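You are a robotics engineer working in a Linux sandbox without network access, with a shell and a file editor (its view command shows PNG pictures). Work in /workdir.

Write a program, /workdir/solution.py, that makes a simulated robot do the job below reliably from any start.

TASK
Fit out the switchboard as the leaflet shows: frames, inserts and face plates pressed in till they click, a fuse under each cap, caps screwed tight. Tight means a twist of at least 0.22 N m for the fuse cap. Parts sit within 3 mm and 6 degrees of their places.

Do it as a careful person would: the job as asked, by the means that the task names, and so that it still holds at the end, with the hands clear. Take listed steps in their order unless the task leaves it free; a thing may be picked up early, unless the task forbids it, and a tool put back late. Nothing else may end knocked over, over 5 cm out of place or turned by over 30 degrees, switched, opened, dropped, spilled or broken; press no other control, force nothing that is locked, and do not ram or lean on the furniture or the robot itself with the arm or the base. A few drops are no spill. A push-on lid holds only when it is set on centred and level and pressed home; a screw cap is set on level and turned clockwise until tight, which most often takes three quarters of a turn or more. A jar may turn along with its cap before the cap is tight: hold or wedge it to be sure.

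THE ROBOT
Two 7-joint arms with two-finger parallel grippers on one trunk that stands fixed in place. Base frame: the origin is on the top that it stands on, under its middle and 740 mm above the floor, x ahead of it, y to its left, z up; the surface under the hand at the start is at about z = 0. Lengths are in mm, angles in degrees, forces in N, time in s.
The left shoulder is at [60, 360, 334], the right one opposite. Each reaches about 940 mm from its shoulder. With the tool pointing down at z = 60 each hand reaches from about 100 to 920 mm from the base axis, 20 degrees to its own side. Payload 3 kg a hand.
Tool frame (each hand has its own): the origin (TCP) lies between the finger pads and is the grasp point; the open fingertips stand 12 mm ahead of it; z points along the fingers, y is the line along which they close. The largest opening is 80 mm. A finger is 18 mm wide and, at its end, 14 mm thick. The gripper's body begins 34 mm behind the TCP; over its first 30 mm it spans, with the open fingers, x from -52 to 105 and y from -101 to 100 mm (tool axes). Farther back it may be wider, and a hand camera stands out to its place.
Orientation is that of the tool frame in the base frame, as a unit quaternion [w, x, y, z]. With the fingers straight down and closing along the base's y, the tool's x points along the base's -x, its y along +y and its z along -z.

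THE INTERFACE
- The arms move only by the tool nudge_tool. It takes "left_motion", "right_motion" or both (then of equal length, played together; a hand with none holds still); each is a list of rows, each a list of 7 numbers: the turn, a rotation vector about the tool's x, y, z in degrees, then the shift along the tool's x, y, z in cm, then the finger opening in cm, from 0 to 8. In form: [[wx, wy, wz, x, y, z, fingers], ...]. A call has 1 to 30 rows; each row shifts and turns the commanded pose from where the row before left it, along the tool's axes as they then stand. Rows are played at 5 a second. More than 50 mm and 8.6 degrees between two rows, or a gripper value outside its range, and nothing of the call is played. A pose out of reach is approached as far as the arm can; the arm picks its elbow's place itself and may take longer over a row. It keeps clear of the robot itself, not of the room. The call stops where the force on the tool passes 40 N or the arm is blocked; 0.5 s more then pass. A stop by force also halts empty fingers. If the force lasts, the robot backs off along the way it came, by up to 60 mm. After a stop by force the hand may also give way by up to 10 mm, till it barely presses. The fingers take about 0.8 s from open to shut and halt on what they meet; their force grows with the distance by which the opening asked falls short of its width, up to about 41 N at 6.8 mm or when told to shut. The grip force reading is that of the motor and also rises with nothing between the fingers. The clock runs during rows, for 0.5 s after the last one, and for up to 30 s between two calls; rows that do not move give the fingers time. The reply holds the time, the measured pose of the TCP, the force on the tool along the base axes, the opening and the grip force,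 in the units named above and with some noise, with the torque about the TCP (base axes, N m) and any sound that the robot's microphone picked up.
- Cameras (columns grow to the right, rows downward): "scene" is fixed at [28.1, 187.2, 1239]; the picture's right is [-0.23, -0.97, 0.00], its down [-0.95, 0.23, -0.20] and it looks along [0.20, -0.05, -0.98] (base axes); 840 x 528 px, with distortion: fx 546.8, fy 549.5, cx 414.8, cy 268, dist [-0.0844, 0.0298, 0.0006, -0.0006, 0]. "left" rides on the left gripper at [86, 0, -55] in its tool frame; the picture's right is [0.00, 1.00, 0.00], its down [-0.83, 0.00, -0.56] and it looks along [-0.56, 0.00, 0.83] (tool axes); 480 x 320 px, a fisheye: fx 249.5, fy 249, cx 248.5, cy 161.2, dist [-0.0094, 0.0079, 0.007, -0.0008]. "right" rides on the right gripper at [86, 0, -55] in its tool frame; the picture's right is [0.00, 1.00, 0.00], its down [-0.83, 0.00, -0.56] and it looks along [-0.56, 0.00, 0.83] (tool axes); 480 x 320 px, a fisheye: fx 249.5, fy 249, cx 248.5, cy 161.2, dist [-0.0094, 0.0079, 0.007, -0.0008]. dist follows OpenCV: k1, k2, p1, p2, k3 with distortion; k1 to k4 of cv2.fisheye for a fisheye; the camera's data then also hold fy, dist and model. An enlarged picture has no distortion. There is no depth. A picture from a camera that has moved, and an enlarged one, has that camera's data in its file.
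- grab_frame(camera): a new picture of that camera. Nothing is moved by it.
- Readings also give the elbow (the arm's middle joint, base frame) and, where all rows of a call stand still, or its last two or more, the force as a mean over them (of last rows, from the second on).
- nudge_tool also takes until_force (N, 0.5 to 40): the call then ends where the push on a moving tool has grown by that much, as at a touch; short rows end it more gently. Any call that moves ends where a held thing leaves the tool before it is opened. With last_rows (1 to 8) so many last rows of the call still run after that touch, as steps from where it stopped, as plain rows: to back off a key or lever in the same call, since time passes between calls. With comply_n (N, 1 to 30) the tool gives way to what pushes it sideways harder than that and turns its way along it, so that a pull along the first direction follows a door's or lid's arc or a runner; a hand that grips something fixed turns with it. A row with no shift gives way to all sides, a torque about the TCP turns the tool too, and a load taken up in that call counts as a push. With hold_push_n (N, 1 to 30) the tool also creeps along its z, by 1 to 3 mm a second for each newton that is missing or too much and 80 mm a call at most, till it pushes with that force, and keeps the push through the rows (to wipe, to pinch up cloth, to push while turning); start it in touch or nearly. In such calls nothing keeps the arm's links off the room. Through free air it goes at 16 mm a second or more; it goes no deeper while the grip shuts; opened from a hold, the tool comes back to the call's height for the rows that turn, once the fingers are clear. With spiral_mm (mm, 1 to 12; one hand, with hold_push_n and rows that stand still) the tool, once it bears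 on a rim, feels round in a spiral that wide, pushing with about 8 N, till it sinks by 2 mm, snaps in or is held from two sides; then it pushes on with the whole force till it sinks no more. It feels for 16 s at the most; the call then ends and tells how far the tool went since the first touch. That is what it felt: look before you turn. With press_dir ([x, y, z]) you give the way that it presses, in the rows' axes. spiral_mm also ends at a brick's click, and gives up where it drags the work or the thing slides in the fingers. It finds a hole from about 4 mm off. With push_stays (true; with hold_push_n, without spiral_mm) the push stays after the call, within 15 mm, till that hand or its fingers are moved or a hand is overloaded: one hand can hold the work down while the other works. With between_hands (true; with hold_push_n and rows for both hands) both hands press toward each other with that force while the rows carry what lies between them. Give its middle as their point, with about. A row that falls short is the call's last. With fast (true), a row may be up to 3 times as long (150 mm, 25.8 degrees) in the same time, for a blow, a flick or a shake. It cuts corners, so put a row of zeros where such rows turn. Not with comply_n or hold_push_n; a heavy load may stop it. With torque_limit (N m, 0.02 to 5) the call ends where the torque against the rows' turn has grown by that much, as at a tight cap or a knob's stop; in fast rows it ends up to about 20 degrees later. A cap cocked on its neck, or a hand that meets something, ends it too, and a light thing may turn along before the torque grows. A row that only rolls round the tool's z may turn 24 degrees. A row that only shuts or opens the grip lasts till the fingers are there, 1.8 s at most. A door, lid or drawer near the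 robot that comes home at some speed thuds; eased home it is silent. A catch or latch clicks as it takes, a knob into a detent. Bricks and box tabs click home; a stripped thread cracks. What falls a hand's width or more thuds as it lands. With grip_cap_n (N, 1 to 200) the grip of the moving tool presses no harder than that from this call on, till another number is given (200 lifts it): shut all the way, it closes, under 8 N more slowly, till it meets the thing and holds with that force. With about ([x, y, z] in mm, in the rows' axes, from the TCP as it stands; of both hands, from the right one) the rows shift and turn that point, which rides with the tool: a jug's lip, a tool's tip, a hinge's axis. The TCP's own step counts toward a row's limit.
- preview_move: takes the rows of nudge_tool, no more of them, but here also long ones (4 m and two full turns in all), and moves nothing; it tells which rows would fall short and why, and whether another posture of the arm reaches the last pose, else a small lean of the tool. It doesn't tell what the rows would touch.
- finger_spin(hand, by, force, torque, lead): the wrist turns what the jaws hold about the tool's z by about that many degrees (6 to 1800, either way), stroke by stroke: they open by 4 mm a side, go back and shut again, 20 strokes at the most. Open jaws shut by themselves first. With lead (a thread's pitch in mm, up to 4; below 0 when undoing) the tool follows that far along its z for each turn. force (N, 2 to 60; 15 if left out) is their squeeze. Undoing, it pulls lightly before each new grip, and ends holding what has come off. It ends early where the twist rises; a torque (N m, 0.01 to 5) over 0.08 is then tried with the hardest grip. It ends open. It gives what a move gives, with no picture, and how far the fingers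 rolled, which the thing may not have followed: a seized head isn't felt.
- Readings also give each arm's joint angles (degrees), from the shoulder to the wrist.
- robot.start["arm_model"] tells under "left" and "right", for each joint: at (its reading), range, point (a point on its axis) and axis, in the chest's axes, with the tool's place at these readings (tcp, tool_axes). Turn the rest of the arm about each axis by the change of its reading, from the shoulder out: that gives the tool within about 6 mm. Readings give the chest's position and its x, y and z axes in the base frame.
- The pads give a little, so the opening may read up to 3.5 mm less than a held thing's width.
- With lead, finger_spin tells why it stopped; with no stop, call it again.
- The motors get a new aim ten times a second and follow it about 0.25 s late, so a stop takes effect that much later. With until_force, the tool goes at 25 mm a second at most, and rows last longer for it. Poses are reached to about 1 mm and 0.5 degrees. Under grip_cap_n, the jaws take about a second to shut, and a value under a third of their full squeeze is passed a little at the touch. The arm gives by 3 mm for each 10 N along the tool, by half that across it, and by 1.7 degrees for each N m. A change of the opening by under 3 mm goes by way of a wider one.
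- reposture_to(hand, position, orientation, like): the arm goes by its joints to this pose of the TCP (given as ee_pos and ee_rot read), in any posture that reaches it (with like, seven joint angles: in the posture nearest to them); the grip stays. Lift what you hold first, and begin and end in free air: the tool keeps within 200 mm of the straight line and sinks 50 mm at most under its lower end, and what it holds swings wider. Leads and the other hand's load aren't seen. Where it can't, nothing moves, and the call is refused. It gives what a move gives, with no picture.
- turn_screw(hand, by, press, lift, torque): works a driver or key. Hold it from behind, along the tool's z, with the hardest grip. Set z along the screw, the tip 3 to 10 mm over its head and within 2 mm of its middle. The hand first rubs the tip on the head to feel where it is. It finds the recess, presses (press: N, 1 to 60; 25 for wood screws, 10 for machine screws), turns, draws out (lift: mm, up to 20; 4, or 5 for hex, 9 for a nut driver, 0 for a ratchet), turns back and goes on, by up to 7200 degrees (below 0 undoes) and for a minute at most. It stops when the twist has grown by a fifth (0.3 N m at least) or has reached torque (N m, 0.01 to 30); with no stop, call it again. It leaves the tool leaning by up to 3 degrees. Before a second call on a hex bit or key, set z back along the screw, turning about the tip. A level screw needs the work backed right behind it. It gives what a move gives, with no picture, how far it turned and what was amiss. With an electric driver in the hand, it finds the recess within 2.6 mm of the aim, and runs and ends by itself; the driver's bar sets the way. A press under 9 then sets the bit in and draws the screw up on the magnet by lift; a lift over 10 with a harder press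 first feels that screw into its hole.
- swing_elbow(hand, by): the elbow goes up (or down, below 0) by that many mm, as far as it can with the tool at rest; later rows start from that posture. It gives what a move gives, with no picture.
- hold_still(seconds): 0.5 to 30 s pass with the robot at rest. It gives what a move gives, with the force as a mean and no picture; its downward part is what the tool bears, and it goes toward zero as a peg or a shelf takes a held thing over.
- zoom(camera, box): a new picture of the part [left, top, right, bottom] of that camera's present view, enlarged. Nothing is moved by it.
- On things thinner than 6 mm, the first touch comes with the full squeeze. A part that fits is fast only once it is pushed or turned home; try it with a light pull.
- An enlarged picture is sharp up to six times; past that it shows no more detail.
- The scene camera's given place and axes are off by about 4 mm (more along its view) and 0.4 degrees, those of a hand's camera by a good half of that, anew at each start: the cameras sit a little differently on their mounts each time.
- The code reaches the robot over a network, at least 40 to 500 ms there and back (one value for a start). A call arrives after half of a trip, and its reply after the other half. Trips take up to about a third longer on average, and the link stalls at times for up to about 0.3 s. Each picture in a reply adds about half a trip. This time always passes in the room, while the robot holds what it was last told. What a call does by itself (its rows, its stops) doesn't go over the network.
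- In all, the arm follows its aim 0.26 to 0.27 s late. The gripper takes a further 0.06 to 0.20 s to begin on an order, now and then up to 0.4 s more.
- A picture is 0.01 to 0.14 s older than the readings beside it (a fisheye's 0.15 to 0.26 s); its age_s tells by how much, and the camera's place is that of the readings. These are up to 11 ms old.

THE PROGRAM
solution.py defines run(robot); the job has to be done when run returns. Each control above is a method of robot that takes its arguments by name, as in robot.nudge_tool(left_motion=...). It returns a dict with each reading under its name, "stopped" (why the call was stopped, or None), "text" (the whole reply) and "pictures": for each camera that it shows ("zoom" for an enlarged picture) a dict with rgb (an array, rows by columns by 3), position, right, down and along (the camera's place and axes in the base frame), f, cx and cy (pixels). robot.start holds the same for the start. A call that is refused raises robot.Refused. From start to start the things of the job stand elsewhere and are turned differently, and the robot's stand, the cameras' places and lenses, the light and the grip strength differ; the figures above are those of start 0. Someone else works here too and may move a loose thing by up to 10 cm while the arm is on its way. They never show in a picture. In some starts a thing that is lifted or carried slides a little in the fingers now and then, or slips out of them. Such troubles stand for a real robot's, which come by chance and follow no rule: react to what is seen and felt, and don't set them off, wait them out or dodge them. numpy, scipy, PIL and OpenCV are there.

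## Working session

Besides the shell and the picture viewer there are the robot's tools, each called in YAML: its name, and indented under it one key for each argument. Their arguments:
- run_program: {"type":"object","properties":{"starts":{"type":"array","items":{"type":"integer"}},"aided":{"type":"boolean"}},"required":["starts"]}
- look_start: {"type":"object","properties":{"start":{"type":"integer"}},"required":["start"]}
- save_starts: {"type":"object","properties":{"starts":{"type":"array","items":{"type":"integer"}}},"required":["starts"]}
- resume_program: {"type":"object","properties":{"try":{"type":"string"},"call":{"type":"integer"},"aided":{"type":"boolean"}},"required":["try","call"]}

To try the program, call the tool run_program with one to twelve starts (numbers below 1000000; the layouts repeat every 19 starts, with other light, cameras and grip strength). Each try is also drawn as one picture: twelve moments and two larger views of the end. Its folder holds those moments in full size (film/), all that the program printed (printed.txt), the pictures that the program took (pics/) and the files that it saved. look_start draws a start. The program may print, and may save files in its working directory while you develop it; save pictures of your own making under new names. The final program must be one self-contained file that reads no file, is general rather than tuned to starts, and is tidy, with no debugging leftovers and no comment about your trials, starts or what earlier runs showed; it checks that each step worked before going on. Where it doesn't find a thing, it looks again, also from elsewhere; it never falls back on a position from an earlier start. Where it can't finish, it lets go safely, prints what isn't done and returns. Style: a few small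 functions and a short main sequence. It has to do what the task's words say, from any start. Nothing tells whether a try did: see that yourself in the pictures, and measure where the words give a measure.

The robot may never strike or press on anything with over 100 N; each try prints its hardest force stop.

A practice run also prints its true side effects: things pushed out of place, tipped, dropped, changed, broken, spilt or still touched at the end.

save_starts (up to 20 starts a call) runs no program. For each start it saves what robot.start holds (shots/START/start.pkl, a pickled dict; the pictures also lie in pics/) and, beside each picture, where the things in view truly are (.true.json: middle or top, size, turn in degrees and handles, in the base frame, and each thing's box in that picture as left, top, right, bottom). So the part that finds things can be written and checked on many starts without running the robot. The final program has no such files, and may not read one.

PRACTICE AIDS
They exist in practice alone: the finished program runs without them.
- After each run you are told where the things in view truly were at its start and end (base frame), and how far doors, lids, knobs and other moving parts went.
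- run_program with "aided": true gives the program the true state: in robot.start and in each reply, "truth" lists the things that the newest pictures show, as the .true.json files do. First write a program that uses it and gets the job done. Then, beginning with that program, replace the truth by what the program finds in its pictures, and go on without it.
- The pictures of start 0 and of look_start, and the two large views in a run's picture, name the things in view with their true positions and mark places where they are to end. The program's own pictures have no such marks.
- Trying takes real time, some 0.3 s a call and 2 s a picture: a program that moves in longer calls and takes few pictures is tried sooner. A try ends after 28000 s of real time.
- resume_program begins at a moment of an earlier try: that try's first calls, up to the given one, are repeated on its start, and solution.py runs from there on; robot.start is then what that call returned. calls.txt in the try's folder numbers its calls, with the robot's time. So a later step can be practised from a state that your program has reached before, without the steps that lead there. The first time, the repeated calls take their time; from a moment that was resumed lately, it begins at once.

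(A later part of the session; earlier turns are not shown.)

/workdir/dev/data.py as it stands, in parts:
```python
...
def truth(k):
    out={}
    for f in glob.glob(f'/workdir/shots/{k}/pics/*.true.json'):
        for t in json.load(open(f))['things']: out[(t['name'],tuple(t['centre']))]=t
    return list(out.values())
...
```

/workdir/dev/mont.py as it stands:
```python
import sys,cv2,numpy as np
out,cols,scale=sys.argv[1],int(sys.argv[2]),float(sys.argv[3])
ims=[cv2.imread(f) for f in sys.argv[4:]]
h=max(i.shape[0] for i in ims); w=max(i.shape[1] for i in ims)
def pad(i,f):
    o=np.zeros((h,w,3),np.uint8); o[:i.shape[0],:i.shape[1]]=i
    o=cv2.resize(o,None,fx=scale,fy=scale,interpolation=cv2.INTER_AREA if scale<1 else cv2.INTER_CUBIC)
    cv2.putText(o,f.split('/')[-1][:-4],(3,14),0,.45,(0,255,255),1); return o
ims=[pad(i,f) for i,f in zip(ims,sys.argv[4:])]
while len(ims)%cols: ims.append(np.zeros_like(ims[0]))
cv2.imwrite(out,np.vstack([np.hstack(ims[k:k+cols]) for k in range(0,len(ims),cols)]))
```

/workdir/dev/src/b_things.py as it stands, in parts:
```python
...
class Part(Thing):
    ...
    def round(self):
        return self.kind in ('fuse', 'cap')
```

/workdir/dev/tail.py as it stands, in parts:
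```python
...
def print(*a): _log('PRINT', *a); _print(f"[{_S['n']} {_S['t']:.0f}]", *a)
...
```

```bash
cd /workdir/dev/src; cat i_*; cat ../tail.py
```

```text
# ---------------------------------------------------------------- the job

class Fit(NamedTuple):
    """How high a part rests when it misses the way in; then the opening and the height on it for pressing it."""
    stuck: float
    opening: float = 0.
    top: float = 0.


FITS = {'frame': Fit(6.3, 12, 11), 'insert': Fit(15, 30, 25), 'plate': Fit(5.7, 52, 9), 'fuse': Fit(22), 'cap': Fit(11.5)}
INSERTS = (('socket', 'socket', 'socket'), ('switch', 'pilot lamp', 'switch'), ('blank', 'bell push', 'blank'))
STEPS = (*((f'{colour} frame', move(0, y, 44)) for colour, y in zip(('black', 'grey', 'green'), BOXES)),
         *((name, move(x, y, 39)) for names, y in zip(INSERTS, BOXES) for name, x in zip(names, SLOTS)),
         *(('plate', move(0, y, 52)) for y in sorted(BOXES, key=abs, reverse=True)),
         *(('fuse', move(x, y, 24)) for x, y in HOLDERS),
         *(('cap', move(x, y, 34)) for x, y in HOLDERS))


def aim_at(arm, room, seat):
    """The seat as it is seen from above it, together with the load."""
    picture, held = study(arm, seat)
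    things = [room.board, *(part for part in room.fitted if np.linalg.norm(part.middle - seat[:3, 3]) < 110)]
    sights = [Sight(picture, thing, [held, *things]) for thing in things]
    poses, sights = zip(*((thing.pose, sight) for thing, sight in zip(things, sights) if len(sight.points)))
    return settle(sights, poses, move(*seat[:3, 3]), (1.5, 1.5, .05, .05, .05, .3)) @ seat


def push_in(arm, seat, lowest):
    """Lower the load straight into its seat, feeling for the way if it meets a rim; True if it went in."""
    stuck, tool = FITS[arm.load.kind].stuck, seat @ inv(arm.load.pose)
    arm.go(move(z=max(stuck, lowest) + 2.5) @ tool)
    if lowest < stuck - 2:
        arm.go(move(z=stuck - 2) @ tool)
        if arm.force[2] > 3:
            arm.feel(8)
    arm.lower(tool[2, 3] + lowest - 4, 8, 1.5)
    return arm.tool[2, 3] - tool[2, 3] < max(stuck - 2.5, lowest + 1.5)


def hook_on(arm, seat, lowest):
    """Put a plate over the inserts: one end first, then drawn back against them, then level; True if it went down."""
    tilted = lambda y: seat @ move(3.5, y, 16, ry=3) @ move(z=-6.5) @ inv(arm.load.pose)
    arm.go(tilted(0))
    arm.follow([tilted(y) for y in np.r_[[0] * 4, 2 * np.sin(np.linspace(0, 2 * np.pi, 19))]], hold_push_n=3)
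    arm.glide(move(*-8 * seat[:3, 0]) @ arm.aim, .5, hold_push_n=3, until_force=6)
    window = arm.aim @ arm.load.pose @ move(z=6.5)
    arm.glide(window @ move(ry=-3) @ inv(window) @ arm.aim, hold_push_n=3)
    arm.press(8)
    return (arm.tool @ arm.load.pose)[2, 3] - seat[2, 3] < lowest + 1.5


def put_in(arm, room, seat):
    """Lower the load into its seat as far as the fingers can follow; returns the seat as it was seen."""
    stuck = FITS[arm.load.kind].stuck
    _, posture, seat = plan_delivery(arm, arm.load, seat, turns(arm.load)[::1 + 2 * arm.load.round])
    if posture is None:
        raise Trouble(f'the {arm.side} arm cannot bring the {arm.load.name} to its place')
    arm.travel(posture)
    for _ in range(3):
        arm.go(move(z=stuck + 20) @ seat @ inv(arm.load.pose))
        seen, arm.heard = aim_at(arm, room, seat), ''
        lowest = landing(room, seen @ inv(arm.load.pose), arm.width + 4)
        if lowest > stuck + 3:
            break
        if (hook_on if arm.load.kind == 'plate' else push_in)(arm, seen, lowest) or 'snap' in arm.heard:
            if not (lowest or arm.load.round or 'snap' in arm.heard):
                arm.press(20)
                if 'snap' not in arm.heard:
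                    raise Misfit(f'this {arm.load.name} does not click here')
            return seen
        arm.rise(stuck + 10)
    raise Trouble(f'the {arm.load.name} does not go in')


def press_home(arm, part):
    """Press a part down with the finger tips until it has clicked."""
    fit, grip = FITS[part.kind], fitting_grip(part)
    tools = [part.pose @ move(z=fit.top + TIP - grip[2, 3], rz=turn) @ grip for turn in turns(part)]
    tool = min(tools, key=lambda tool: np.linalg.norm(tool - arm.tool))
    arm.rise(tool[2, 3] + fit.stuck + 4 - arm.tool[2, 3])
    arm.grip(fit.opening)
    arm.go(move(z=fit.stuck + 2) @ tool)
    if arm.lower(tool[2, 3] - 3, 6, 1.5) > 5 and 'snap' not in arm.heard:
        arm.feel(5)
    if 'snap' not in arm.heard:
        arm.press(20)
    if 'snap' not in arm.heard:
        raise Trouble(f'the {part.name} did not click')


def screw_tight(arm, cap):
    """Turn a cap until it is tight, which it has to be low on its neck."""
    for _ in range(3):
        reply = arm.read(arm.robot.finger_spin(hand=arm.side, by=1800, force=20, torque=.32, lead=2))
        arm.opening, arm.aim = arm.width, arm.tool
        if 'rose to the torque' in (reply['stopped'] or ''):
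            return
    raise Trouble('the cap does not get tight')


def install(arm, room, seat):
    """Fit the load to the board."""
    part = replace(arm.load, pose=put_in(arm, room, seat))
    if part.kind == 'cap':
        arm.load = None
        screw_tight(arm, part)
    else:
        let_go(arm)
        if not part.round and 'snap' not in arm.heard:
            press_home(arm, part)
    arm.rise(HOVER)
    pose, support = measure(arm.look(ring(*seat[:2, 3], 65, 60)), part, room.fitted, *slack(part, 4, 4))
    if support < .4 or np.linalg.norm(pose - part.pose) > 2.5:
        raise Trouble(f'the {part.name} does not sit in its place')
    room.fitted.append(replace(part, pose=seat))


def do_step(arms, room, name, seat):
    """Fetch a part and fit it, beginning anew where that goes wrong. Of parts that look alike, only one may click."""
    misfits, refused = [], False

    def cost(part):
        tried = sum(np.linalg.norm(part.middle - place) < 30 for place in misfits)
        return np.linalg.norm(part.middle - seat[:3, 3]) + 2000 * (max(.5 - part.score, 0) + tried)

    for _ in range(14):
        try:
            free_hands(arms, room, seat)
            if refused:
                misfits, refused = [*misfits, room.loose[-1].middle], False
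            part = find(arms, room, name, cost)
            if part is None:
                break
            grasp = plan_grasp(arms, room, part, delivery_costs(arms, part, seat))
            if grasp.arm is None:
                raise Trouble(f'the {name} cannot be reached')
            if grasp.ready:
                shallow = landing(room, seat @ fitting_grip(part), grasp.width + 4) - FITS[part.kind].stuck + 2
                grasp = grasp._replace(tool=move(z=np.clip(shallow, 0, 3.5)) @ grasp.tool)
            pick(room, part, grasp)
            if grasp.ready:
                return install(grasp.arm, room, seat)
        except Trouble as why:
            print(f'{why}; trying again')
            refused = isinstance(why, Misfit)
    raise Trouble(f'the {name} could not be fitted')


def free_hands(arms, room, seat):
    """Lift the hands off the work and put down what they hold."""
    for arm in arms:
        if arm.hand_gap(arm.tool) < 8:
            arm.rise(HOVER)
        if arm.load:
            set_down(arm, room, seat)


def run(robot):
    room, steps = Room(), list(STEPS)
    left, right = arms = Arm(robot, 'left', room), Arm(robot, 'right', room)
    left.other, right.other = right, left
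    try:
        survey(arms, room)
        while steps:
            name, seat = steps[0]
            do_step(arms, room, name, room.board.pose @ seat)
            steps.pop(0)
    except Trouble as why:
        print(f'Stopped: {why}. Not fitted: {", ".join(name for name, _ in steps)}.')
    with suppress(Trouble):
        free_hands(arms, room, room.board and room.board.pose)
        for arm in arms:
            arm.park()


# ================================================================ DEV TAIL
import time as _time, pickle as _pickle, traceback as _tb
np.set_printoptions(precision=2, suppress=True, linewidth=200)
_S = dict(t=0, n=0, k=0, arms=None, room=None, log=[])
def _log(*a):
    _S['log'].append(f"[{_S['n']:3d} {_S['t']:6.1f}] " + ' '.join(str(x) for x in a))
    open('log.txt', 'w').write('\n'.join(_S['log']) + '\n')
class _Robot:
    def __init__(s, r): s.r = r; s.start = r.start; s.Refused = r.Refused
    def __getattr__(s, name):
        def call(**k):
            try: r = getattr(s.r, name)(**k)
            except s.r.Refused as e:
                _log('REFUSED', name, e, [a.joints for a in _S['arms'] if a.side == k.get('hand')], np.array(k.get('like', [])), np.array(k.get('position', []))); raise
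            _S['n'] += 1; _S['t'] = r.get('time_s', _S['t'])
            side = k.get('hand') or ('left' if 'left_motion' in k else 'right')
            extra = [l for l in r['text'].split('\n') if l and not l.startswith(('left_', 'right_', 'left joint', 'right joint', 'chest', 'time_s', 'head', 'stops so', 'stopped'))]
            if name != 'zoom' and (r['stopped'] or extra or k.get('until_force') or _S.get('ref') is not None and r[side + '_ee_pos'][2] < _S['ref'][2] + 26):
                _log('   ', name[:6], side[0], *(f'{a[:6]}={b}' for a, b in k.items() if a in ('until_force', 'spiral_mm', 'by')), *(['rel', (r[side + '_ee_pos'] - _S['ref']).round(1)] if _S.get('ref') is not None else [r[side + '_ee_pos']]), 'F', r[side + '_contact_force'], 'w', r[side + '_grip_width'], (r['stopped'] or '').replace('the force on the tool', 'F').replace('stopped in row', 'row').replace(f' ({side} hand)', '')[:34], *[e[:150].replace(f'the {side} tool went since the first touch', 'went') for e in extra])
            return r
        return call
def _overlay(tag, picture, pairs):
    im = cv2.resize(picture.rgb, None, fx=2, fy=2).clip(0, 255).astype('u1')[..., ::-1].copy()
    for sight, pose, col in pairs:
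        for u in sight.pixels(pose): cv2.circle(im, tuple(((u + .5) * 2 * 16 - 8).round().astype(int).tolist()), 20, col, -1, cv2.LINE_AA, 4)
    _S['k'] += 1; cv2.imwrite(f"o{_S['n']:03d}_{_S['k']}_{tag}.jpg", im)
def _wrap(name):
    def deco(f):
        inner = globals()[name]; globals()[name] = lambda *a, **k: f(inner, *a, **k)
    return deco
@_wrap('measure')
def _(f, picture, thing, others, pivot, span):
    pose, sup = f(picture, thing, others, pivot, span)
    if thing.shape is not BOARD: _log('  measure', getattr(thing, 'name', 'board'), unmove(inv(pivot) @ pose @ inv(thing.pose) @ pivot), 'sup %.2f' % sup)
    s = Sight(picture, Thing(thing.shape, pose), others)
    if len(s.points): _overlay(getattr(thing, 'kind', 'board'), picture, [(s, pose, (0, 255, 255))])
    return pose, sup
@_wrap('colour_of')
def _(f, picture, part):
    c = f(picture, part)
    if c.groove is not None and part.kind == 'insert': _log('  colour', np.array(c))
    return c
@_wrap('aim_at')
def _(f, arm, room, seat):
    seen = f(arm, room, seat); _S['ref'] = (seen @ inv(arm.load.pose))[:3, 3]; _log('  seat', unmove(inv(seat) @ seen), 'level %.1f' % _S['ref'][2]); return seen
@_wrap('settle')
def _(f, sights, poses, pivot, spread):
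    m = f(sights, poses, pivot, spread)
    if spread[2] == .05: _overlay('seat', sights[0].picture, [(s, m @ p, (255, 0, 255)) for s, p in zip(sights, poses)])
    return m
@_wrap('calibrate')
def _(f, arm, board):
    f(arm, board); _log('calibrated', arm.side, unmove(arm.camera_fix), unmove(board.pose))
@_wrap('survey')
def _(f, arms, room):
    _S['arms'], _S['room'] = arms, room
    if arms[0].robot.start['time_s'] > 0:
        d = _pickle.load(open('/workdir/resume.pkl', 'rb')); _S['n'] = d['n']
        room.fixed[3:] = [Thing(tuple(Prism(*q) for q in s), p) for s, p in d['fixed'][3:]]; room.board = room.fixed[5]; room.board.shape = BOARD
        room.table, room.floor, room.trail = d['table'], d['floor'], d['trail']
        room.loose, room.fitted = ([Part(SHAPES[k], p, k, s, Colour(*c)) for k, p, s, c in d[key]] for key in ('loose', 'fitted'))
        for a, v in zip(arms, d['arms']): a.camera_fix, a.wood, a.opening = v
        _S['skip'] = len(room.fitted)
    else: f(arms, room)
    _log('survey', [(p.name, p.middle[:2].round().tolist(), round(float(p.score), 2)) for p in room.loose])
@_wrap('look_down')
def _(f, arms, x, y, h, r):
    p = f(arms, x, y, h, r); _log('  look', round(x), round(y), None if p is None else p.pose[:3, 3].round()); return p
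@_wrap('find')
def _(f, arms, room, name, cost):
    _S['ref'] = None; p = f(arms, room, name, cost); p and _log('found', p.name, unmove(p.pose).round(1), 'score %.2f' % p.score, np.array(p.colour, float)); return p
@_wrap('plan_grasp')
def _(f, *a):
    g = f(*a)
    if g.arm is None or a[2] not in a[1].loose: return g
    _log('  grasp', g.arm.side, 'cost %.0f' % g.cost, 'w', g.width, g.opening, 'ready' if g.ready else 'STAGE', 'z', g.tool[:3, 2], 'hover', g.hover, g.posture.round()); return g
@_wrap('set_down')
def _(f, arm, room, seat):
    f(arm, room, seat); _log('  set down', unmove(room.loose[-1].pose).round(1))
@_wrap('do_step')
def _(f, arms, room, name, seat):
    if _S.get('skip'): _S['skip'] -= 1; return
    _log('STEP', name, unmove(seat)[:3].round(1))
    plain = lambda ps: [(p.kind, p.pose, p.score, tuple(p.colour)) for p in ps]
    _pickle.dump(dict(n=_S['n'], t=_S['t'], fixed=[([tuple(q) for q in t.shape], t.pose) for t in room.fixed], table=room.table, floor=room.floor, loose=plain(room.loose), fitted=plain(room.fitted),
        trail=room.trail, arms=[(a.camera_fix, a.wood, a.opening) for a in arms]), open(f'state{len(room.fitted):02d}.pkl', 'wb'))
    f(arms, room, name, seat)
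_print = print
def print(*a): _log('PRINT', *a); _print(f"[{_S['n']} {_S['t']:.0f}]", *a)
@_wrap('run')
def _(f, robot):
    t = _time.time()
    try: f(_Robot(robot))
    except Exception: _log(_tb.format_exc()); raise
    _print('fitted', len(_S['room'].fitted), 'calls', _S['n'], 'sim', _S['t'], 'real', round(_time.time() - t), 'cpu', round(_time.process_time()))
```

```bash
cd /workdir; ls runs | tail -12; ls runs/035_start4 | head -30; dev/log 035_start4 0 137 "  look|rel \[-?[0-9][0-9]" | head -120
```

```text
028_start1
028_start5
028_start8
029_start8
030_start8
031_start8
032_start8
033_start8
034_start8
035_start1
035_start4
035_start8
calls.txt
film
film.png
log.txt
o025_1_board.jpg
o028_2_board.jpg
o031_3_board.jpg
o036_4_board.jpg
o038_5_board.jpg
o040_6_board.jpg
o044_7_board.jpg
o046_8_board.jpg
o048_9_board.jpg
o050_10_board.jpg
o055_11_board.jpg
o061_12_fuse.jpg
o069_13_fuse.jpg
o069_14_seat.jpg
o075_15_fuse.jpg
o081_16_fuse.jpg
o090_17_fuse.jpg
o090_18_seat.jpg
o096_19_fuse.jpg
o106_20_cap.jpg
o114_21_cap.jpg
o114_22_seat.jpg
o122_23_cap.jpg
o127_24_cap.jpg
o135_25_cap.jpg
o135_26_seat.jpg
40 calibrated right [-0.99 -0.7 -2.63 0.05 0.12 0.25] [340.17 -57.91 -0. 0. 0. -0.04]
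55 calibrated left [-0.36 -0.13 -1.99 0. 0.23 -0.03] [340.63 -57.18 -0. 0. 0. 0.25]
55 survey [('plate', [570.0, 366.0], 0.82), ('grey frame', [237.0, 384.0], 0.72), ('plate', [526.0, 130.0], 0.82), ('plate', [463.0, 232.0], 0.81), ('fuse', [452.0, -19.0], 0.63), ('fuse', [
55 STEP fuse [379.4 -235.1 24.]
58 found fuse [451. -87. 0. 0. 0. 0.] score 0.85 [-0.25 -0.07 0.45 0.55 nan]
58 grasp left cost 2 w 12 24 ready z [0. -0. -1.] hover 55 [43. 29. 5. 118. -5. 34. -128.]
61 measure fuse [1.09 0.78 -0. 0. 0. 0.] sup 0.73
63 nudge_ l until_=5 [452.6, -86.2, 36.7] F [0.1, 0.6, 0.2] w 24.0 
69 measure fuse [-0.97 0.27 0. -0.02 0. -0.01] sup 0.63
69 seat [-0.8 0.46 0.04 0.04 0.04 0.13] level 59.8
70 repost l rel [0.1 -0.3 24.5] F [-0.1, 0.7, 0.3] w 10.8 
71 repost l rel [-0.1 -0.3 19.6] F [-0.3, -0.5, 0.9] w 10.8 
72 nudge_ l until_=8 rel [0.1 -0.6 -0.1] F [0.1, -0.8, 0.5] w 10.7 row 16: F changed by as much as wa
73 nudge_ l rel [-1. 0.4 -0.2] F [0.1, -0.7, -0.9] w 18.7 
75 measure fuse [-0.79 -0.07 0. 0. -0. -0.] sup 0.67
75 STEP fuse [303.4 -235.4 24.]
77 found fuse [454. -17. 0. 0. 0. 0.] score 0.83 [-0.25 -0.05 0.38 0.43 nan]
77 grasp left cost 3 w 12 24 ready z [0. -0. -1.] hover 55 [37. 23. 7. 128. -5. 29. -132.]
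81 measure fuse [0.91 -0.09 -0. 0. 0. 0.] sup 0.72
83 nudge_ l until_=5 [454.3, -16.8, 36.1] F [0.5, -0.3, -0.2] w 23.9 
90 measure fuse [-0.81 0.23 0. -0.01 0.01 -0.01] sup 0.58
90 seat [-0.63 0.61 0.02 0.01 0. -0.11] level 60.4
91 repost l rel [-0.3 0.1 24.3] F [-0.1, 0.0, -0.4] w 10.9 
92 repost l rel [-0.3 -0.1 20.2] F [0.0, 0.1, 1.0] w 10.9 
93 nudge_ l until_=8 rel [-0.3 -0.1 -0.1] F [0.3, 0.4, 0.4] w 10.9 row 17: F changed by as much as wa
94 nudge_ l rel [-0.3 -0.1 -0.2] F [0.3, -0.3, 0.9] w 18.8 
96 measure fuse [-0.95 -0.73 -0. 0. -0. 0.] sup 0.64
96 STEP cap [379.4 -235.1 34.]
99 found cap [392. -400. 0. 0. 0. 0.] score 0.66 [0.13 0.29 -0.34 -0.01 nan]
99 grasp right cost 9 w 34 46 ready z [-0. 0. -1.] hover 55 [4. 2. -10. 167. 2. 11. -23.]
106 measure cap [-1.8 -1.95 -0. -0. 0. 0.] sup 0.56
108 nudge_ r until_=5 [389.5, -401.6, 25.1] F [0.0, 0.6, 0.3] w 46.0 
114 measure cap [0.54 -0.03 0. 0. -0.01 0.] sup 0.53
114 seat [-0.73 0.29 -0. -0. -0. -0.3] level 58.0
115 repost r rel [0.1 -0.2 13.7] F [0.8, 0.4, -1.3] w 33.5 
116 repost r rel [-0. 0. 11.5] F [-0.1, 0.3, 6.6] w 33.5 
117 nudge_ r spiral=3 rel [-1.4 -1.7 5.9] F [0.9, 0.7, 1.0] w 33.4 row 5: it sank and bears again, or went: [-1.4, -2.0, -5.7]
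118 nudge_ r until_=8 rel [-1.4 -1.7 5.9] F [-0.8, -2.5, 0.6] w 33.4 row 3: F changed by as much as was
119 finger r by=1800 rel [-1.1 -1.1 0.5] F [-0.1, 0.0, 0.0] w 51.5 fingers rolled: 1090.0 strokes: 7
120 finger r by=1800 rel [-1.5 -1.3 0.5] F [0.1, -0.1, 0.1] w 51.5 the twist at the wrist rose to the fingers rolled: 1.0 strokes: 2
122 measure cap [-2.7 -2.14 -0. 0. 0. -0.] sup 0.60
122 PRINT the cap does not sit in its place; trying again
124 found cap [329. -492. 0. 0. 0. 0.] score 0.65 [0.22 0.3 -0.35 -0. nan]
124 grasp right cost 10 w 34 46 ready z [0. 0. -1.] hover 27.5 [-2. 7. -15. 170. 32. 3. -18.]
127 measure cap [-1.23 1.36 -0. 0. 0. -0.] sup 0.54
129 nudge_ r until_=5 [328.3, -491.2, 24.9] F [0.4, 0.0, -0.1] w 46.2 
135 measure cap [-0.08 -0.02 0. 0. -0.01 -0.] sup 0.62
135 seat [-0.49 0.58 0.01 -0. 0.01 -0.26] level 58.1
136 repost r rel [2.2 1.3 26.5] F [0.0, 0.4, 0.1] w 32.8 stopped: F passed its limit at 40 
136 PRINT the right arm was stopped: stopped (right hand): the force on the tool passed its limit at 40 N (the readings are from after the stop); the commanded pose is now the measured one; 
```

View /workdir/start0/pics/000_scene.png

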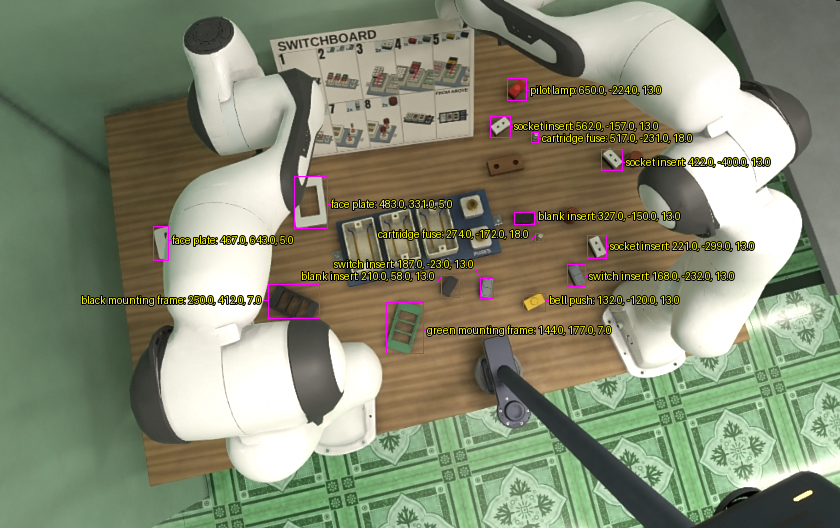

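```bash
cd /workdir; cat dev/data.py dev/lib.py; cat > /tmp/a.py <<'E'
from data import *
for k in range(19):
    t=truth(k)
    print(k,[(np.round(x['middle']).tolist() if 'middle' in x else x, x.get('size')) for x in t if 'fuse' in x['name'] and 'cartridge' in x['name']])
E
dev/py /tmp/a.py 2>&1 | cut -c1-250; dev/log 035_start1 55 140 "  look|rel \[-?[0-9][0-9]" | head -70
```

```text
import json,glob,cv2,numpy as np,sys
sys.path.insert(0,'/workdir')
np.set_printoptions(precision=2,suppress=True,linewidth=170)
RUNS={int(d.split('start')[1])%19:d for d in sorted(glob.glob('/workdir/runs/01[456]_start*'))}
def raw(f):
    d=json.load(open(f[:-4]+'.json')); d['rgb']=cv2.imread(f)[...,::-1].copy(); return d
def zooms(d): return sorted(glob.glob(d+'/pics/*zoom.png'),key=lambda f:int(f.split('/')[-1].split('_')[0]))
def survey(k):
    z=zooms(RUNS[k])
    return z[:2], [f for f in z[3:] if not (k in(3,9) and f==z[7])], z[7] if k in (3,9) else z[2]
def truth(k):
    out={}
    for f in glob.glob(f'/workdir/shots/{k}/pics/*.true.json'):
        for t in json.load(open(f))['things']: out[(t['name'],tuple(t['centre']))]=t
    return list(out.values())
def grid(ims,cols):
    h=max(i.shape[0] for i in ims); w=max(i.shape[1] for i in ims)
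    ims=[cv2.copyMakeBorder(i if i.ndim==3 else np.dstack([i]*3),0,h-i.shape[0],0,w-i.shape[1],0) for i in ims]
    while len(ims)%cols: ims.append(np.zeros_like(ims[0]))
    return np.vstack([np.hstack(ims[k:k+cols]) for k in range(0,len(ims),cols)])
def show(ims,cols,out='/tmp/m.png'): cv2.imwrite(out,grid([np.clip(i,0,255).astype('u1') for i in ims],cols)[...,::-1])
import sys,time,pickle,os; sys.path.insert(0,'/workdir/dev')
from data import *
def load(*names): return ''.join(open(glob.glob(f'/workdir/dev/src/{n}_*')[0]).read() for n in names)
def pic(G,f,wood=None,opening=80,fix=None):
    d=raw(f); move=G['move']; said=move(*d['position']); said[:3,:3]=np.stack([d['right'],d['down'],d['along']],1)
    cam=move(86,0,-55,ry=-34.2)@move(rz=90)
    return G['Picture'](d,move() if fix is None else fix,G['Thing'](G['hand'](opening)[:4],said@np.linalg.inv(cam)),wood)
def picfile(run, call):
    d=glob.glob(f'/workdir/runs/{run}*')[0]
    calls=[int(l.split()[0]) for l in open(d+'/calls.txt') if 'zoom' in l]; files=sorted(glob.glob(d+'/pics/*_zoom.png'),key=lambda f:int(os.path.basename(f).split('_')[0]))
    return dict(zip(calls[::-1],files[::-1]))[call]
0 [({'name': 'cartridge fuse', 'centre': [517.0, -231.0, 18.0], 'size': [12.0, 12.0, 36.0], 'yaw': 101.0, 'tilt': 0, 'foot_top_z': [0.0, 36.0], 'box': [-17, 94, -2, 106]}, [12.0, 12.0, 36.0]), ({'name': 'cartridge fuse', 'centre': [274.0, -172.0, 18.
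1 [({'name': 'cartridge fuse', 'centre': [370.0, 10.0, 6.0], 'size': [12.0, 12.0, 36.0], 'yaw': 90.0, 'tilt': 90, 'foot_top_z': [-2.0, 14.0], 'box': [-5, 79, 0, 90]}, [12.0, 12.0, 36.0]), ({'name': 'cartridge fuse', 'centre': [254.0, 118.0, 18.0], 's
2 [({'name': 'cartridge fuse', 'centre': [399.0, -197.0, 18.0], 'size': [12.0, 12.0, 36.0], 'yaw': -97.0, 'tilt': 0, 'foot_top_z': [0.0, 36.0], 'box': [18, 0, 41, 19]}, [12.0, 12.0, 36.0]), ({'name': 'cartridge fuse', 'centre': [292.0, -184.0, 18.0],
3 [({'name': 'cartridge fuse', 'centre': [429.0, -231.0, 18.0], 'size': [12.0, 12.0, 36.0], 'yaw': 2.0, 'tilt': 0, 'foot_top_z': [0.0, 36.0], 'box': [-30, 131, -19, 142]}, [12.0, 12.0, 36.0]), ({'name': 'cartridge fuse', 'centre': [340.0, -136.0, 18.
4 [({'name': 'cartridge fuse', 'centre': [451.0, -87.0, 18.0], 'size': [12.0, 12.0, 36.0], 'yaw': -139.0, 'tilt': 0, 'foot_top_z': [0.0, 36.0], 'box': [100, -44, 127, -23]}, [12.0, 12.0, 36.0]), ({'name': 'cartridge fuse', 'centre': [454.0, -18.0, 18
5 [({'name': 'cartridge fuse', 'centre': [458.0, 65.0, 18.0], 'size': [12.0, 12.0, 36.0], 'yaw': 111.0, 'tilt': 0, 'foot_top_z': [0.0, 36.0], 'box': [28, 95, 43, 108]}, [12.0, 12.0, 36.0]), ({'name': 'cartridge fuse', 'centre': [276.0, 14.0, 18.0], '
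6 [({'name': 'cartridge fuse', 'centre': [138.0, 30.0, 18.0], 'size': [12.0, 12.0, 36.0], 'yaw': -133.0, 'tilt': 0, 'foot_top_z': [0.0, 36.0]}, [12.0, 12.0, 36.0]), ({'name': 'cartridge fuse', 'centre': [467.0, 183.0, 18.0], 'size': [12.0, 12.0, 36.0
7 [({'name': 'cartridge fuse', 'centre': [228.0, -250.0, 18.0], 'size': [12.0, 12.0, 36.0], 'yaw': 108.0, 'tilt': 0, 'foot_top_z': [0.0, 36.0]}, [12.0, 12.0, 36.0]), ({'name': 'cartridge fuse', 'centre': [433.0, -160.0, 18.0], 'size': [12.0, 12.0, 36
8 [({'name': 'cartridge fuse', 'centre': [78.0, -58.0, 18.0], 'size': [12.0, 12.0, 36.0], 'yaw': 87.0, 'tilt': 0, 'foot_top_z': [0.0, 36.0]}, [12.0, 12.0, 36.0]), ({'name': 'cartridge fuse', 'centre': [578.0, -195.0, 18.0], 'size': [12.0, 12.0, 36.0]
9 [({'name': 'cartridge fuse', 'centre': [470.0, -163.0, 18.0], 'size': [12.0, 12.0, 36.0], 'yaw': 37.0, 'tilt': 0, 'foot_top_z': [0.0, 36.0], 'box': [41, -36, 74, -8]}, [12.0, 12.0, 36.0]), ({'name': 'cartridge fuse', 'centre': [471.0, -254.0, 18.0]
10 [({'name': 'cartridge fuse', 'centre': [551.0, -194.0, 18.0], 'size': [12.0, 12.0, 36.0], 'yaw': -24.0, 'tilt': 0, 'foot_top_z': [0.0, 36.0], 'box': [-1, 172, 10, 185]}, [12.0, 12.0, 36.0]), ({'name': 'cartridge fuse', 'centre': [489.0, -166.0, 18
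11 [({'name': 'cartridge fuse', 'centre': [493.0, 204.0, 18.0], 'size': [12.0, 12.0, 36.0], 'yaw': 68.0, 'tilt': 0, 'foot_top_z': [0.0, 36.0], 'box': [67, 116, 83, 131]}, [12.0, 12.0, 36.0]), ({'name': 'cartridge fuse', 'centre': [525.0, 49.0, 18.0],
12 [({'name': 'cartridge fuse', 'centre': [475.0, 198.0, 18.0], 'size': [12.0, 12.0, 36.0], 'yaw': -135.0, 'tilt': 0, 'foot_top_z': [0.0, 36.0], 'box': [77, 48, 97, 62]}, [12.0, 12.0, 36.0]), ({'name': 'cartridge fuse', 'centre': [398.0, 242.0, 18.0]
13 [({'name': 'cartridge fuse', 'centre': [552.0, -499.0, 18.0], 'size': [12.0, 12.0, 36.0], 'yaw': -86.0, 'tilt': 0, 'foot_top_z': [0.0, 36.0], 'box': [-25, 94, -11, 106]}, [12.0, 12.0, 36.0]), ({'name': 'cartridge fuse', 'centre': [226.0, -370.0, 1
14 [({'name': 'cartridge fuse', 'centre': [227.0, -163.0, 18.0], 'size': [12.0, 12.0, 36.0], 'yaw': -107.0, 'tilt': 0, 'foot_top_z': [0.0, 36.0]}, [12.0, 12.0, 36.0]), ({'name': 'cartridge fuse', 'centre': [162.0, 30.0, 18.0], 'size': [12.0, 12.0, 36
15 [({'name': 'cartridge fuse', 'centre': [260.0, -229.0, 18.0], 'size': [12.0, 12.0, 36.0], 'yaw': -134.0, 'tilt': 0, 'foot_top_z': [0.0, 36.0]}, [12.0, 12.0, 36.0]), ({'name': 'cartridge fuse', 'centre': [250.0, 250.0, 18.0], 'size': [12.0, 12.0, 3
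16 [({'name': 'cartridge fuse', 'centre': [266.0, -445.0, 18.0], 'size': [12.0, 12.0, 36.0], 'yaw': -22.0, 'tilt': 0, 'foot_top_z': [0.0, 36.0]}, [12.0, 12.0, 36.0]), ({'name': 'cartridge fuse', 'centre': [448.0, -129.0, 18.0], 'size': [12.0, 12.0, 3
17 [({'name': 'cartridge fuse', 'centre': [302.0, -441.0, 18.0], 'size': [12.0, 12.0, 36.0], 'yaw': -96.0, 'tilt': 0, 'foot_top_z': [0.0, 36.0], 'box': [-3, -33, 26, -5]}, [12.0, 12.0, 36.0])]
18 [({'name': 'cartridge fuse', 'centre': [219.0, 64.0, 18.0], 'size': [12.0, 12.0, 36.0], 'yaw': -100.0, 'tilt': 0, 'foot_top_z': [0.0, 36.0], 'box': [-5, -33, 17, -9]}, [12.0, 12.0, 36.0]), ({'name': 'cartridge fuse', 'centre': [445.0, -233.0, 18.0
56 found fuse [378. 11. 0. 0. 0. 0.] score 0.56 [-0.22 -0.11 0.14 0.54 nan]
56 grasp left cost 2 w 12 24 ready z [0. -0. -1.] hover 55 [37. 15. 9. 143. -6. 23. -128.]
59 measure fuse [1.46 1.23 0. 0. -0. -0.] sup 0.49
61 nudge_ l until_=5 [379.1, 12.2, 36.6] F [0.0, 0.2, -0.2] w 23.2 
64 PRINT the fuse is not between the fingers; trying again
67 found fuse [379.5 10.2 0. 0. 0. 0.] score 0.48 [-0.21 -0.11 0.16 0.48 nan]
67 grasp left cost 1 w 12 24 ready z [0. -0. -1.] hover 55 [41. 15. 6. 142. -4. 23. -100.]
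69 measure fuse [-0.22 0.19 0. 0. 0. 0.] sup 0.33
69 PRINT the fuse is not where it was seen; trying again
71 found fuse [379.5 11.2 0. 0. 0. 0.] score 0.51 [-0.22 -0.1 0.18 0.51 nan]
71 grasp left cost 1 w 12 24 ready z [0. -0. -1.] hover 55 [40. 15. 6. 142. -4. 23. -100.]
73 measure fuse [5.53 1.33 0. -0. -0. 0.] sup 0.32
73 PRINT the fuse is not where it was seen; trying again
75 found fuse [378.5 10.2 0. 0. 0. 0.] score 0.48 [-0.23 -0.1 0.14 0.49 nan]
75 grasp left cost 1 w 12 24 ready z [0. -0. -1.] hover 55 [41. 15. 6. 142. -4. 23. -100.]
77 measure fuse [-1.28 0.24 0. 0. 0. 0.] sup 0.33
77 PRINT the fuse is not where it was seen; trying again
79 found fuse [380.5 11.2 0. 0. 0. 0.] score 0.52 [-0.23 -0.1 0.14 0.49 nan]
79 grasp left cost 1 w 12 24 ready z [0. -0. -1.] hover 55 [40. 15. 7. 142. -4. 23. -100.]
81 measure fuse [-0.03 -0.12 -0. -0. 0. 0.] sup 0.33
81 PRINT the fuse is not where it was seen; trying again
83 found fuse [380.5 11.2 0. 0. 0. 0.] score 0.50 [-0.19 -0.1 0.15 0.5 nan]
83 grasp left cost 1 w 12 24 ready z [0. -0. -1.] hover 55 [40. 15. 7. 142. -4. 23. -100.]
85 measure fuse [-0.61 -0.42 0. -0. 0. 0.] sup 0.33
85 PRINT the fuse is not where it was seen; trying again
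87 found fuse [381.5 11.2 0. 0. 0. 0.] score 0.48 [-0.22 -0.09 0.11 0.47 nan]
87 grasp left cost 1 w 12 24 ready z [0. -0. -1.] hover 55 [40. 15. 7. 142. -4. 23. -100.]
89 measure fuse [2.87 1.07 -0. -0. 0. 0.] sup 0.33
89 PRINT the fuse is not where it was seen; trying again
91 found fuse [353.5 11.2 6. 0. 90. 0.] score 0.48 [-0.11 -0.08 -0.28 0.17 nan]
91 grasp left cost 30 w 36 48 STAGE z [-0. -0. -1.] hover 55 [45. 17. 3. 143. -3. 20. -40.]
94 measure fuse [-2.2 0.66 -0. -0. -0. 0.68] sup 0.74
96 nudge_ l until_=5 [369.2, 7.8, 20.5] F [-0.1, -0.4, -1.0] w 48.0 
101 measure fuse [-0.89 -0.14 -0. -0.01 0. 0.09] sup 0.56
103 nudge_ l until_=4 [351.5, -55.3, 24.0] F [-0.3, 0.2, 0.1] w 34.9 
104 nudge_ l until_=3 [352.2, -55.4, 19.5] F [0.4, -1.0, 0.7] w 34.9 row 7: F changed by as much as was
106 set down [342.4 -39.7 6.2 34.9 84.9 -35.]
108 found fuse [254. 120. 0. 0. 0. 0.] score 0.72 [-0.22 -0.09 0.29 0.68 nan]
108 grasp right cost 6 w 12 24 ready z [-0. 0. -1.] hover 55 [61. 20. 7. 134. -5. 27. 12.]
112 measure fuse [-0.85 -2.53 -0. 0. -0. -0.] sup 0.80
114 nudge_ r until_=5 [252.8, 117.5, 37.2] F [0.5, -0.5, 0.3] w 24.0 
121 measure fuse [-2.4 -0.51 0. 0.02 0. 0.03] sup 0.61
121 seat [0.02 -0.22 0. 0. -0. 0.24] level 60.2
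122 repost r rel [0.1 0.5 24.7] F [-0.1, -0.2, 0.0] w 10.6 
123 repost r rel [-0.1 0.4 21.8] F [-0.8, -0.3, 3.3] w 10.6 
124 nudge_ r spiral=3 rel [-1.3 -0.5 -0.1] F [0.5, -0.6, 1.0] w 10.7 row 5: it sank and bears again, or went: [-1.3, -1.0, -22.2]
125 nudge_ r until_=8 rel [-1.3 -0.4 -0.1] F [-0.3, 0.0, 1.8] w 10.7 row 3: F changed by as much as was
126 nudge_ r rel [-1.3 -0.5 -0.2] F [0.2, 0.3, -0.6] w 18.4 
128 measure fuse [-1.72 -0.98 -0. 0. 0. 0.] sup 0.65
128 STEP fuse [302.8 64.4 24.]
132 found fuse [367.5 -65.1 6. -98.9 44. 98.9] score 0.56 [-0.09 0. -0.1 -0.02 nan]
132 grasp right cost 29 w 36 48 STAGE z [0. 0. -1.] hover 55 [40. 13. 5. 151. -4. 17. 7.]
135 measure fuse [-1.15 -1.48 -0. 0. -0. 2.02] sup 0.68
137 nudge_ r until_=5 [354.1, -52.9, 19.6] F [0.3, -0.5, -0.2] w 47.6 
```

```bash
cd /workdir; dev/log 035_start1 137 215 "  look|rel \[-?[0-9][0-9]" | head -50; ls runs/035_start1/*.jpg | tail -22 | xargs -n1 basename | tr '\n' ' '
```

```text
137 nudge_ r until_=5 [354.1, -52.9, 19.6] F [0.3, -0.5, -0.2] w 47.6 
142 measure fuse [0.54 -0.02 0. 0.01 0. -0.04] sup 0.55
144 nudge_ r until_=4 [514.9, -307.7, 22.8] F [0.7, -0.1, 0.5] w 34.7 
145 nudge_ r until_=3 [515.0, -307.7, 18.3] F [-0.2, -0.7, 0.6] w 34.7 row 7: F changed by as much as was
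147 set down [502.2 -320.3 5.9 -35.4 84.8 35.2]
149 found fuse [520.9 -301.5 0. 0. 0. 0.] score 0.58 [-0.24 -0.08 0.39 0.8 nan]
149 grasp right cost 2 w 12 24 ready z [-0. 0. -1.] hover 55 [8. 14. -1. 144. 0. 22. -23.]
152 measure fuse [-9.34 -5.63 -0. -0. -0. -0.] sup 0.35
152 PRINT the fuse is not where it was seen; trying again
154 found fuse [521.9 -299.5 0. 0. 0. 0.] score 0.54 [-0.25 -0.06 0.37 0.73 nan]
154 grasp right cost 2 w 12 24 ready z [-0. 0. -1.] hover 55 [9. 14. -1. 144. 1. 22. -23.]
156 measure fuse [-4.23 -2.77 -0. -0. -0. 0.] sup 0.31
156 PRINT the fuse is not where it was seen; trying again
158 found fuse [520.9 -301.5 0. 0. 0. 0.] score 0.54 [-0.21 -0.07 0.15 0.6 nan]
158 grasp right cost 2 w 12 24 ready z [-0. 0. -1.] hover 55 [8. 14. -1. 144. 0. 22. -23.]
160 measure fuse [-10.46 -5.61 -0. -0. -0. -0.] sup 0.42
162 nudge_ r until_=5 [510.0, -307.8, 37.5] F [-0.1, -0.3, 0.3] w 24.1 
165 PRINT the fuse is not between the fingers; trying again
168 found fuse [518.4 -301.2 0. 0. 0. 0.] score 0.59 [-0.23 -0.07 0.31 0.67 nan]
168 grasp right cost 2 w 12 24 ready z [-0. 0. -1.] hover 55 [8. 13. -1. 145. 0. 22. -53.]
170 measure fuse [-4.82 -10.21 -0. 0. 0. -0.] sup 0.48
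172 nudge_ r until_=5 [513.2, -311.8, 36.7] F [-0.8, -0.8, -0.9] w 24.0 
175 PRINT the fuse is not between the fingers; trying again
178 found fuse [520.4 -301.2 0. 0. 0. 0.] score 0.57 [-0.24 -0.07 0.45 0.77 nan]
178 grasp right cost 4 w 12 24 ready z [0. -0. -1.] hover 55 [-14. 14. 19. 144. -12. 23. -194.]
183 measure fuse [3.68 -1.83 -0. 0. 0. -0.] sup 0.49
185 nudge_ r until_=5 [524.1, -302.6, 37.2] F [0.5, 0.0, 0.0] w 24.0 
188 PRINT the fuse is not between the fingers; trying again
194 found fuse [503. -321.4 6. -37.5 84.2 37.5] score 0.57 [-0.06 -0.06 -0.22 -0.1 nan]
194 grasp right cost 21 w 12 24 STAGE z [-0.33 -0.37 -0.87] hover 55 [21. 26. -8. 125. -16. 56. -23.]
196 measure fuse [-0.82 0.22 -0. -0. 0. -2.71] sup 0.67
198 nudge_ r until_=5 [521.3, -299.6, 18.7] F [-0.8, -0.1, -0.6] w 24.1 
204 measure fuse [1.11 -0.21 0. 0.01 -0. -0.07] sup 0.60
206 nudge_ r until_=4 [560.8, -251.4, 59.8] F [0.4, 1.4, 0.9] w 10.7 row 4: F changed by as much as was
207 nudge_ r until_=3 [560.9, -251.6, 59.6] F [-1.2, -0.8, 1.3] w 10.7 row 2: F changed by as much as was
209 set down [561. -240.3 29.8 -0.3 0.1 89.7]
212 found fuse [561. -240.2 0. 0. 0. 0.] score 0.81 [-0.23 -0.05 0.34 0.51 nan]
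212 grasp right cost 3 w 12 24 ready z [0. 0. -1.] hover 55 [17. 19. -4. 134. 3. 26. 86.]
215 measure fuse [0.14 0.72 -0. -0. 0. 0.] sup 0.70
o160_28_fuse.jpg o170_29_fuse.jpg o183_30_fuse.jpg o196_31_fuse.jpg o204_32_fuse.jpg o215_33_fuse.jpg o224_34_fuse.jpg o224_35_seat.jpg o230_36_fuse.jpg o235_37_cap.jpg o243_38_cap.jpg o243_39_cap.jpg o243_40_seat.jpg o249_41_cap.jpg o249_42_cap.jpg o249_43_seat.jpg o256_44_cap.jpg o262_45_cap.jpg o270_46_cap.jpg o270_47_cap.jpg o270_48_seat.jpg o278_49_cap.jpg 
```

```bash
cd /workdir; python dev/mont.py /tmp/m.png 3 0.45 runs/035_start1/o204_32_fuse.jpg runs/035_start1/o196_31_fuse.jpg runs/035_start1/o160_28_fuse.jpg; grep -n "" runs/035_start1/calls.txt | sed -n 203,208p | cut -c1-260
```

```text
203:203 385.2 s reposture_to
204:204 385.3 s zoom
205:205 386.3 s reposture_to
206:206 387.8 s nudge_tool
207:207 388.9 s nudge_tool
208:208 389.9 s nudge_tool
```

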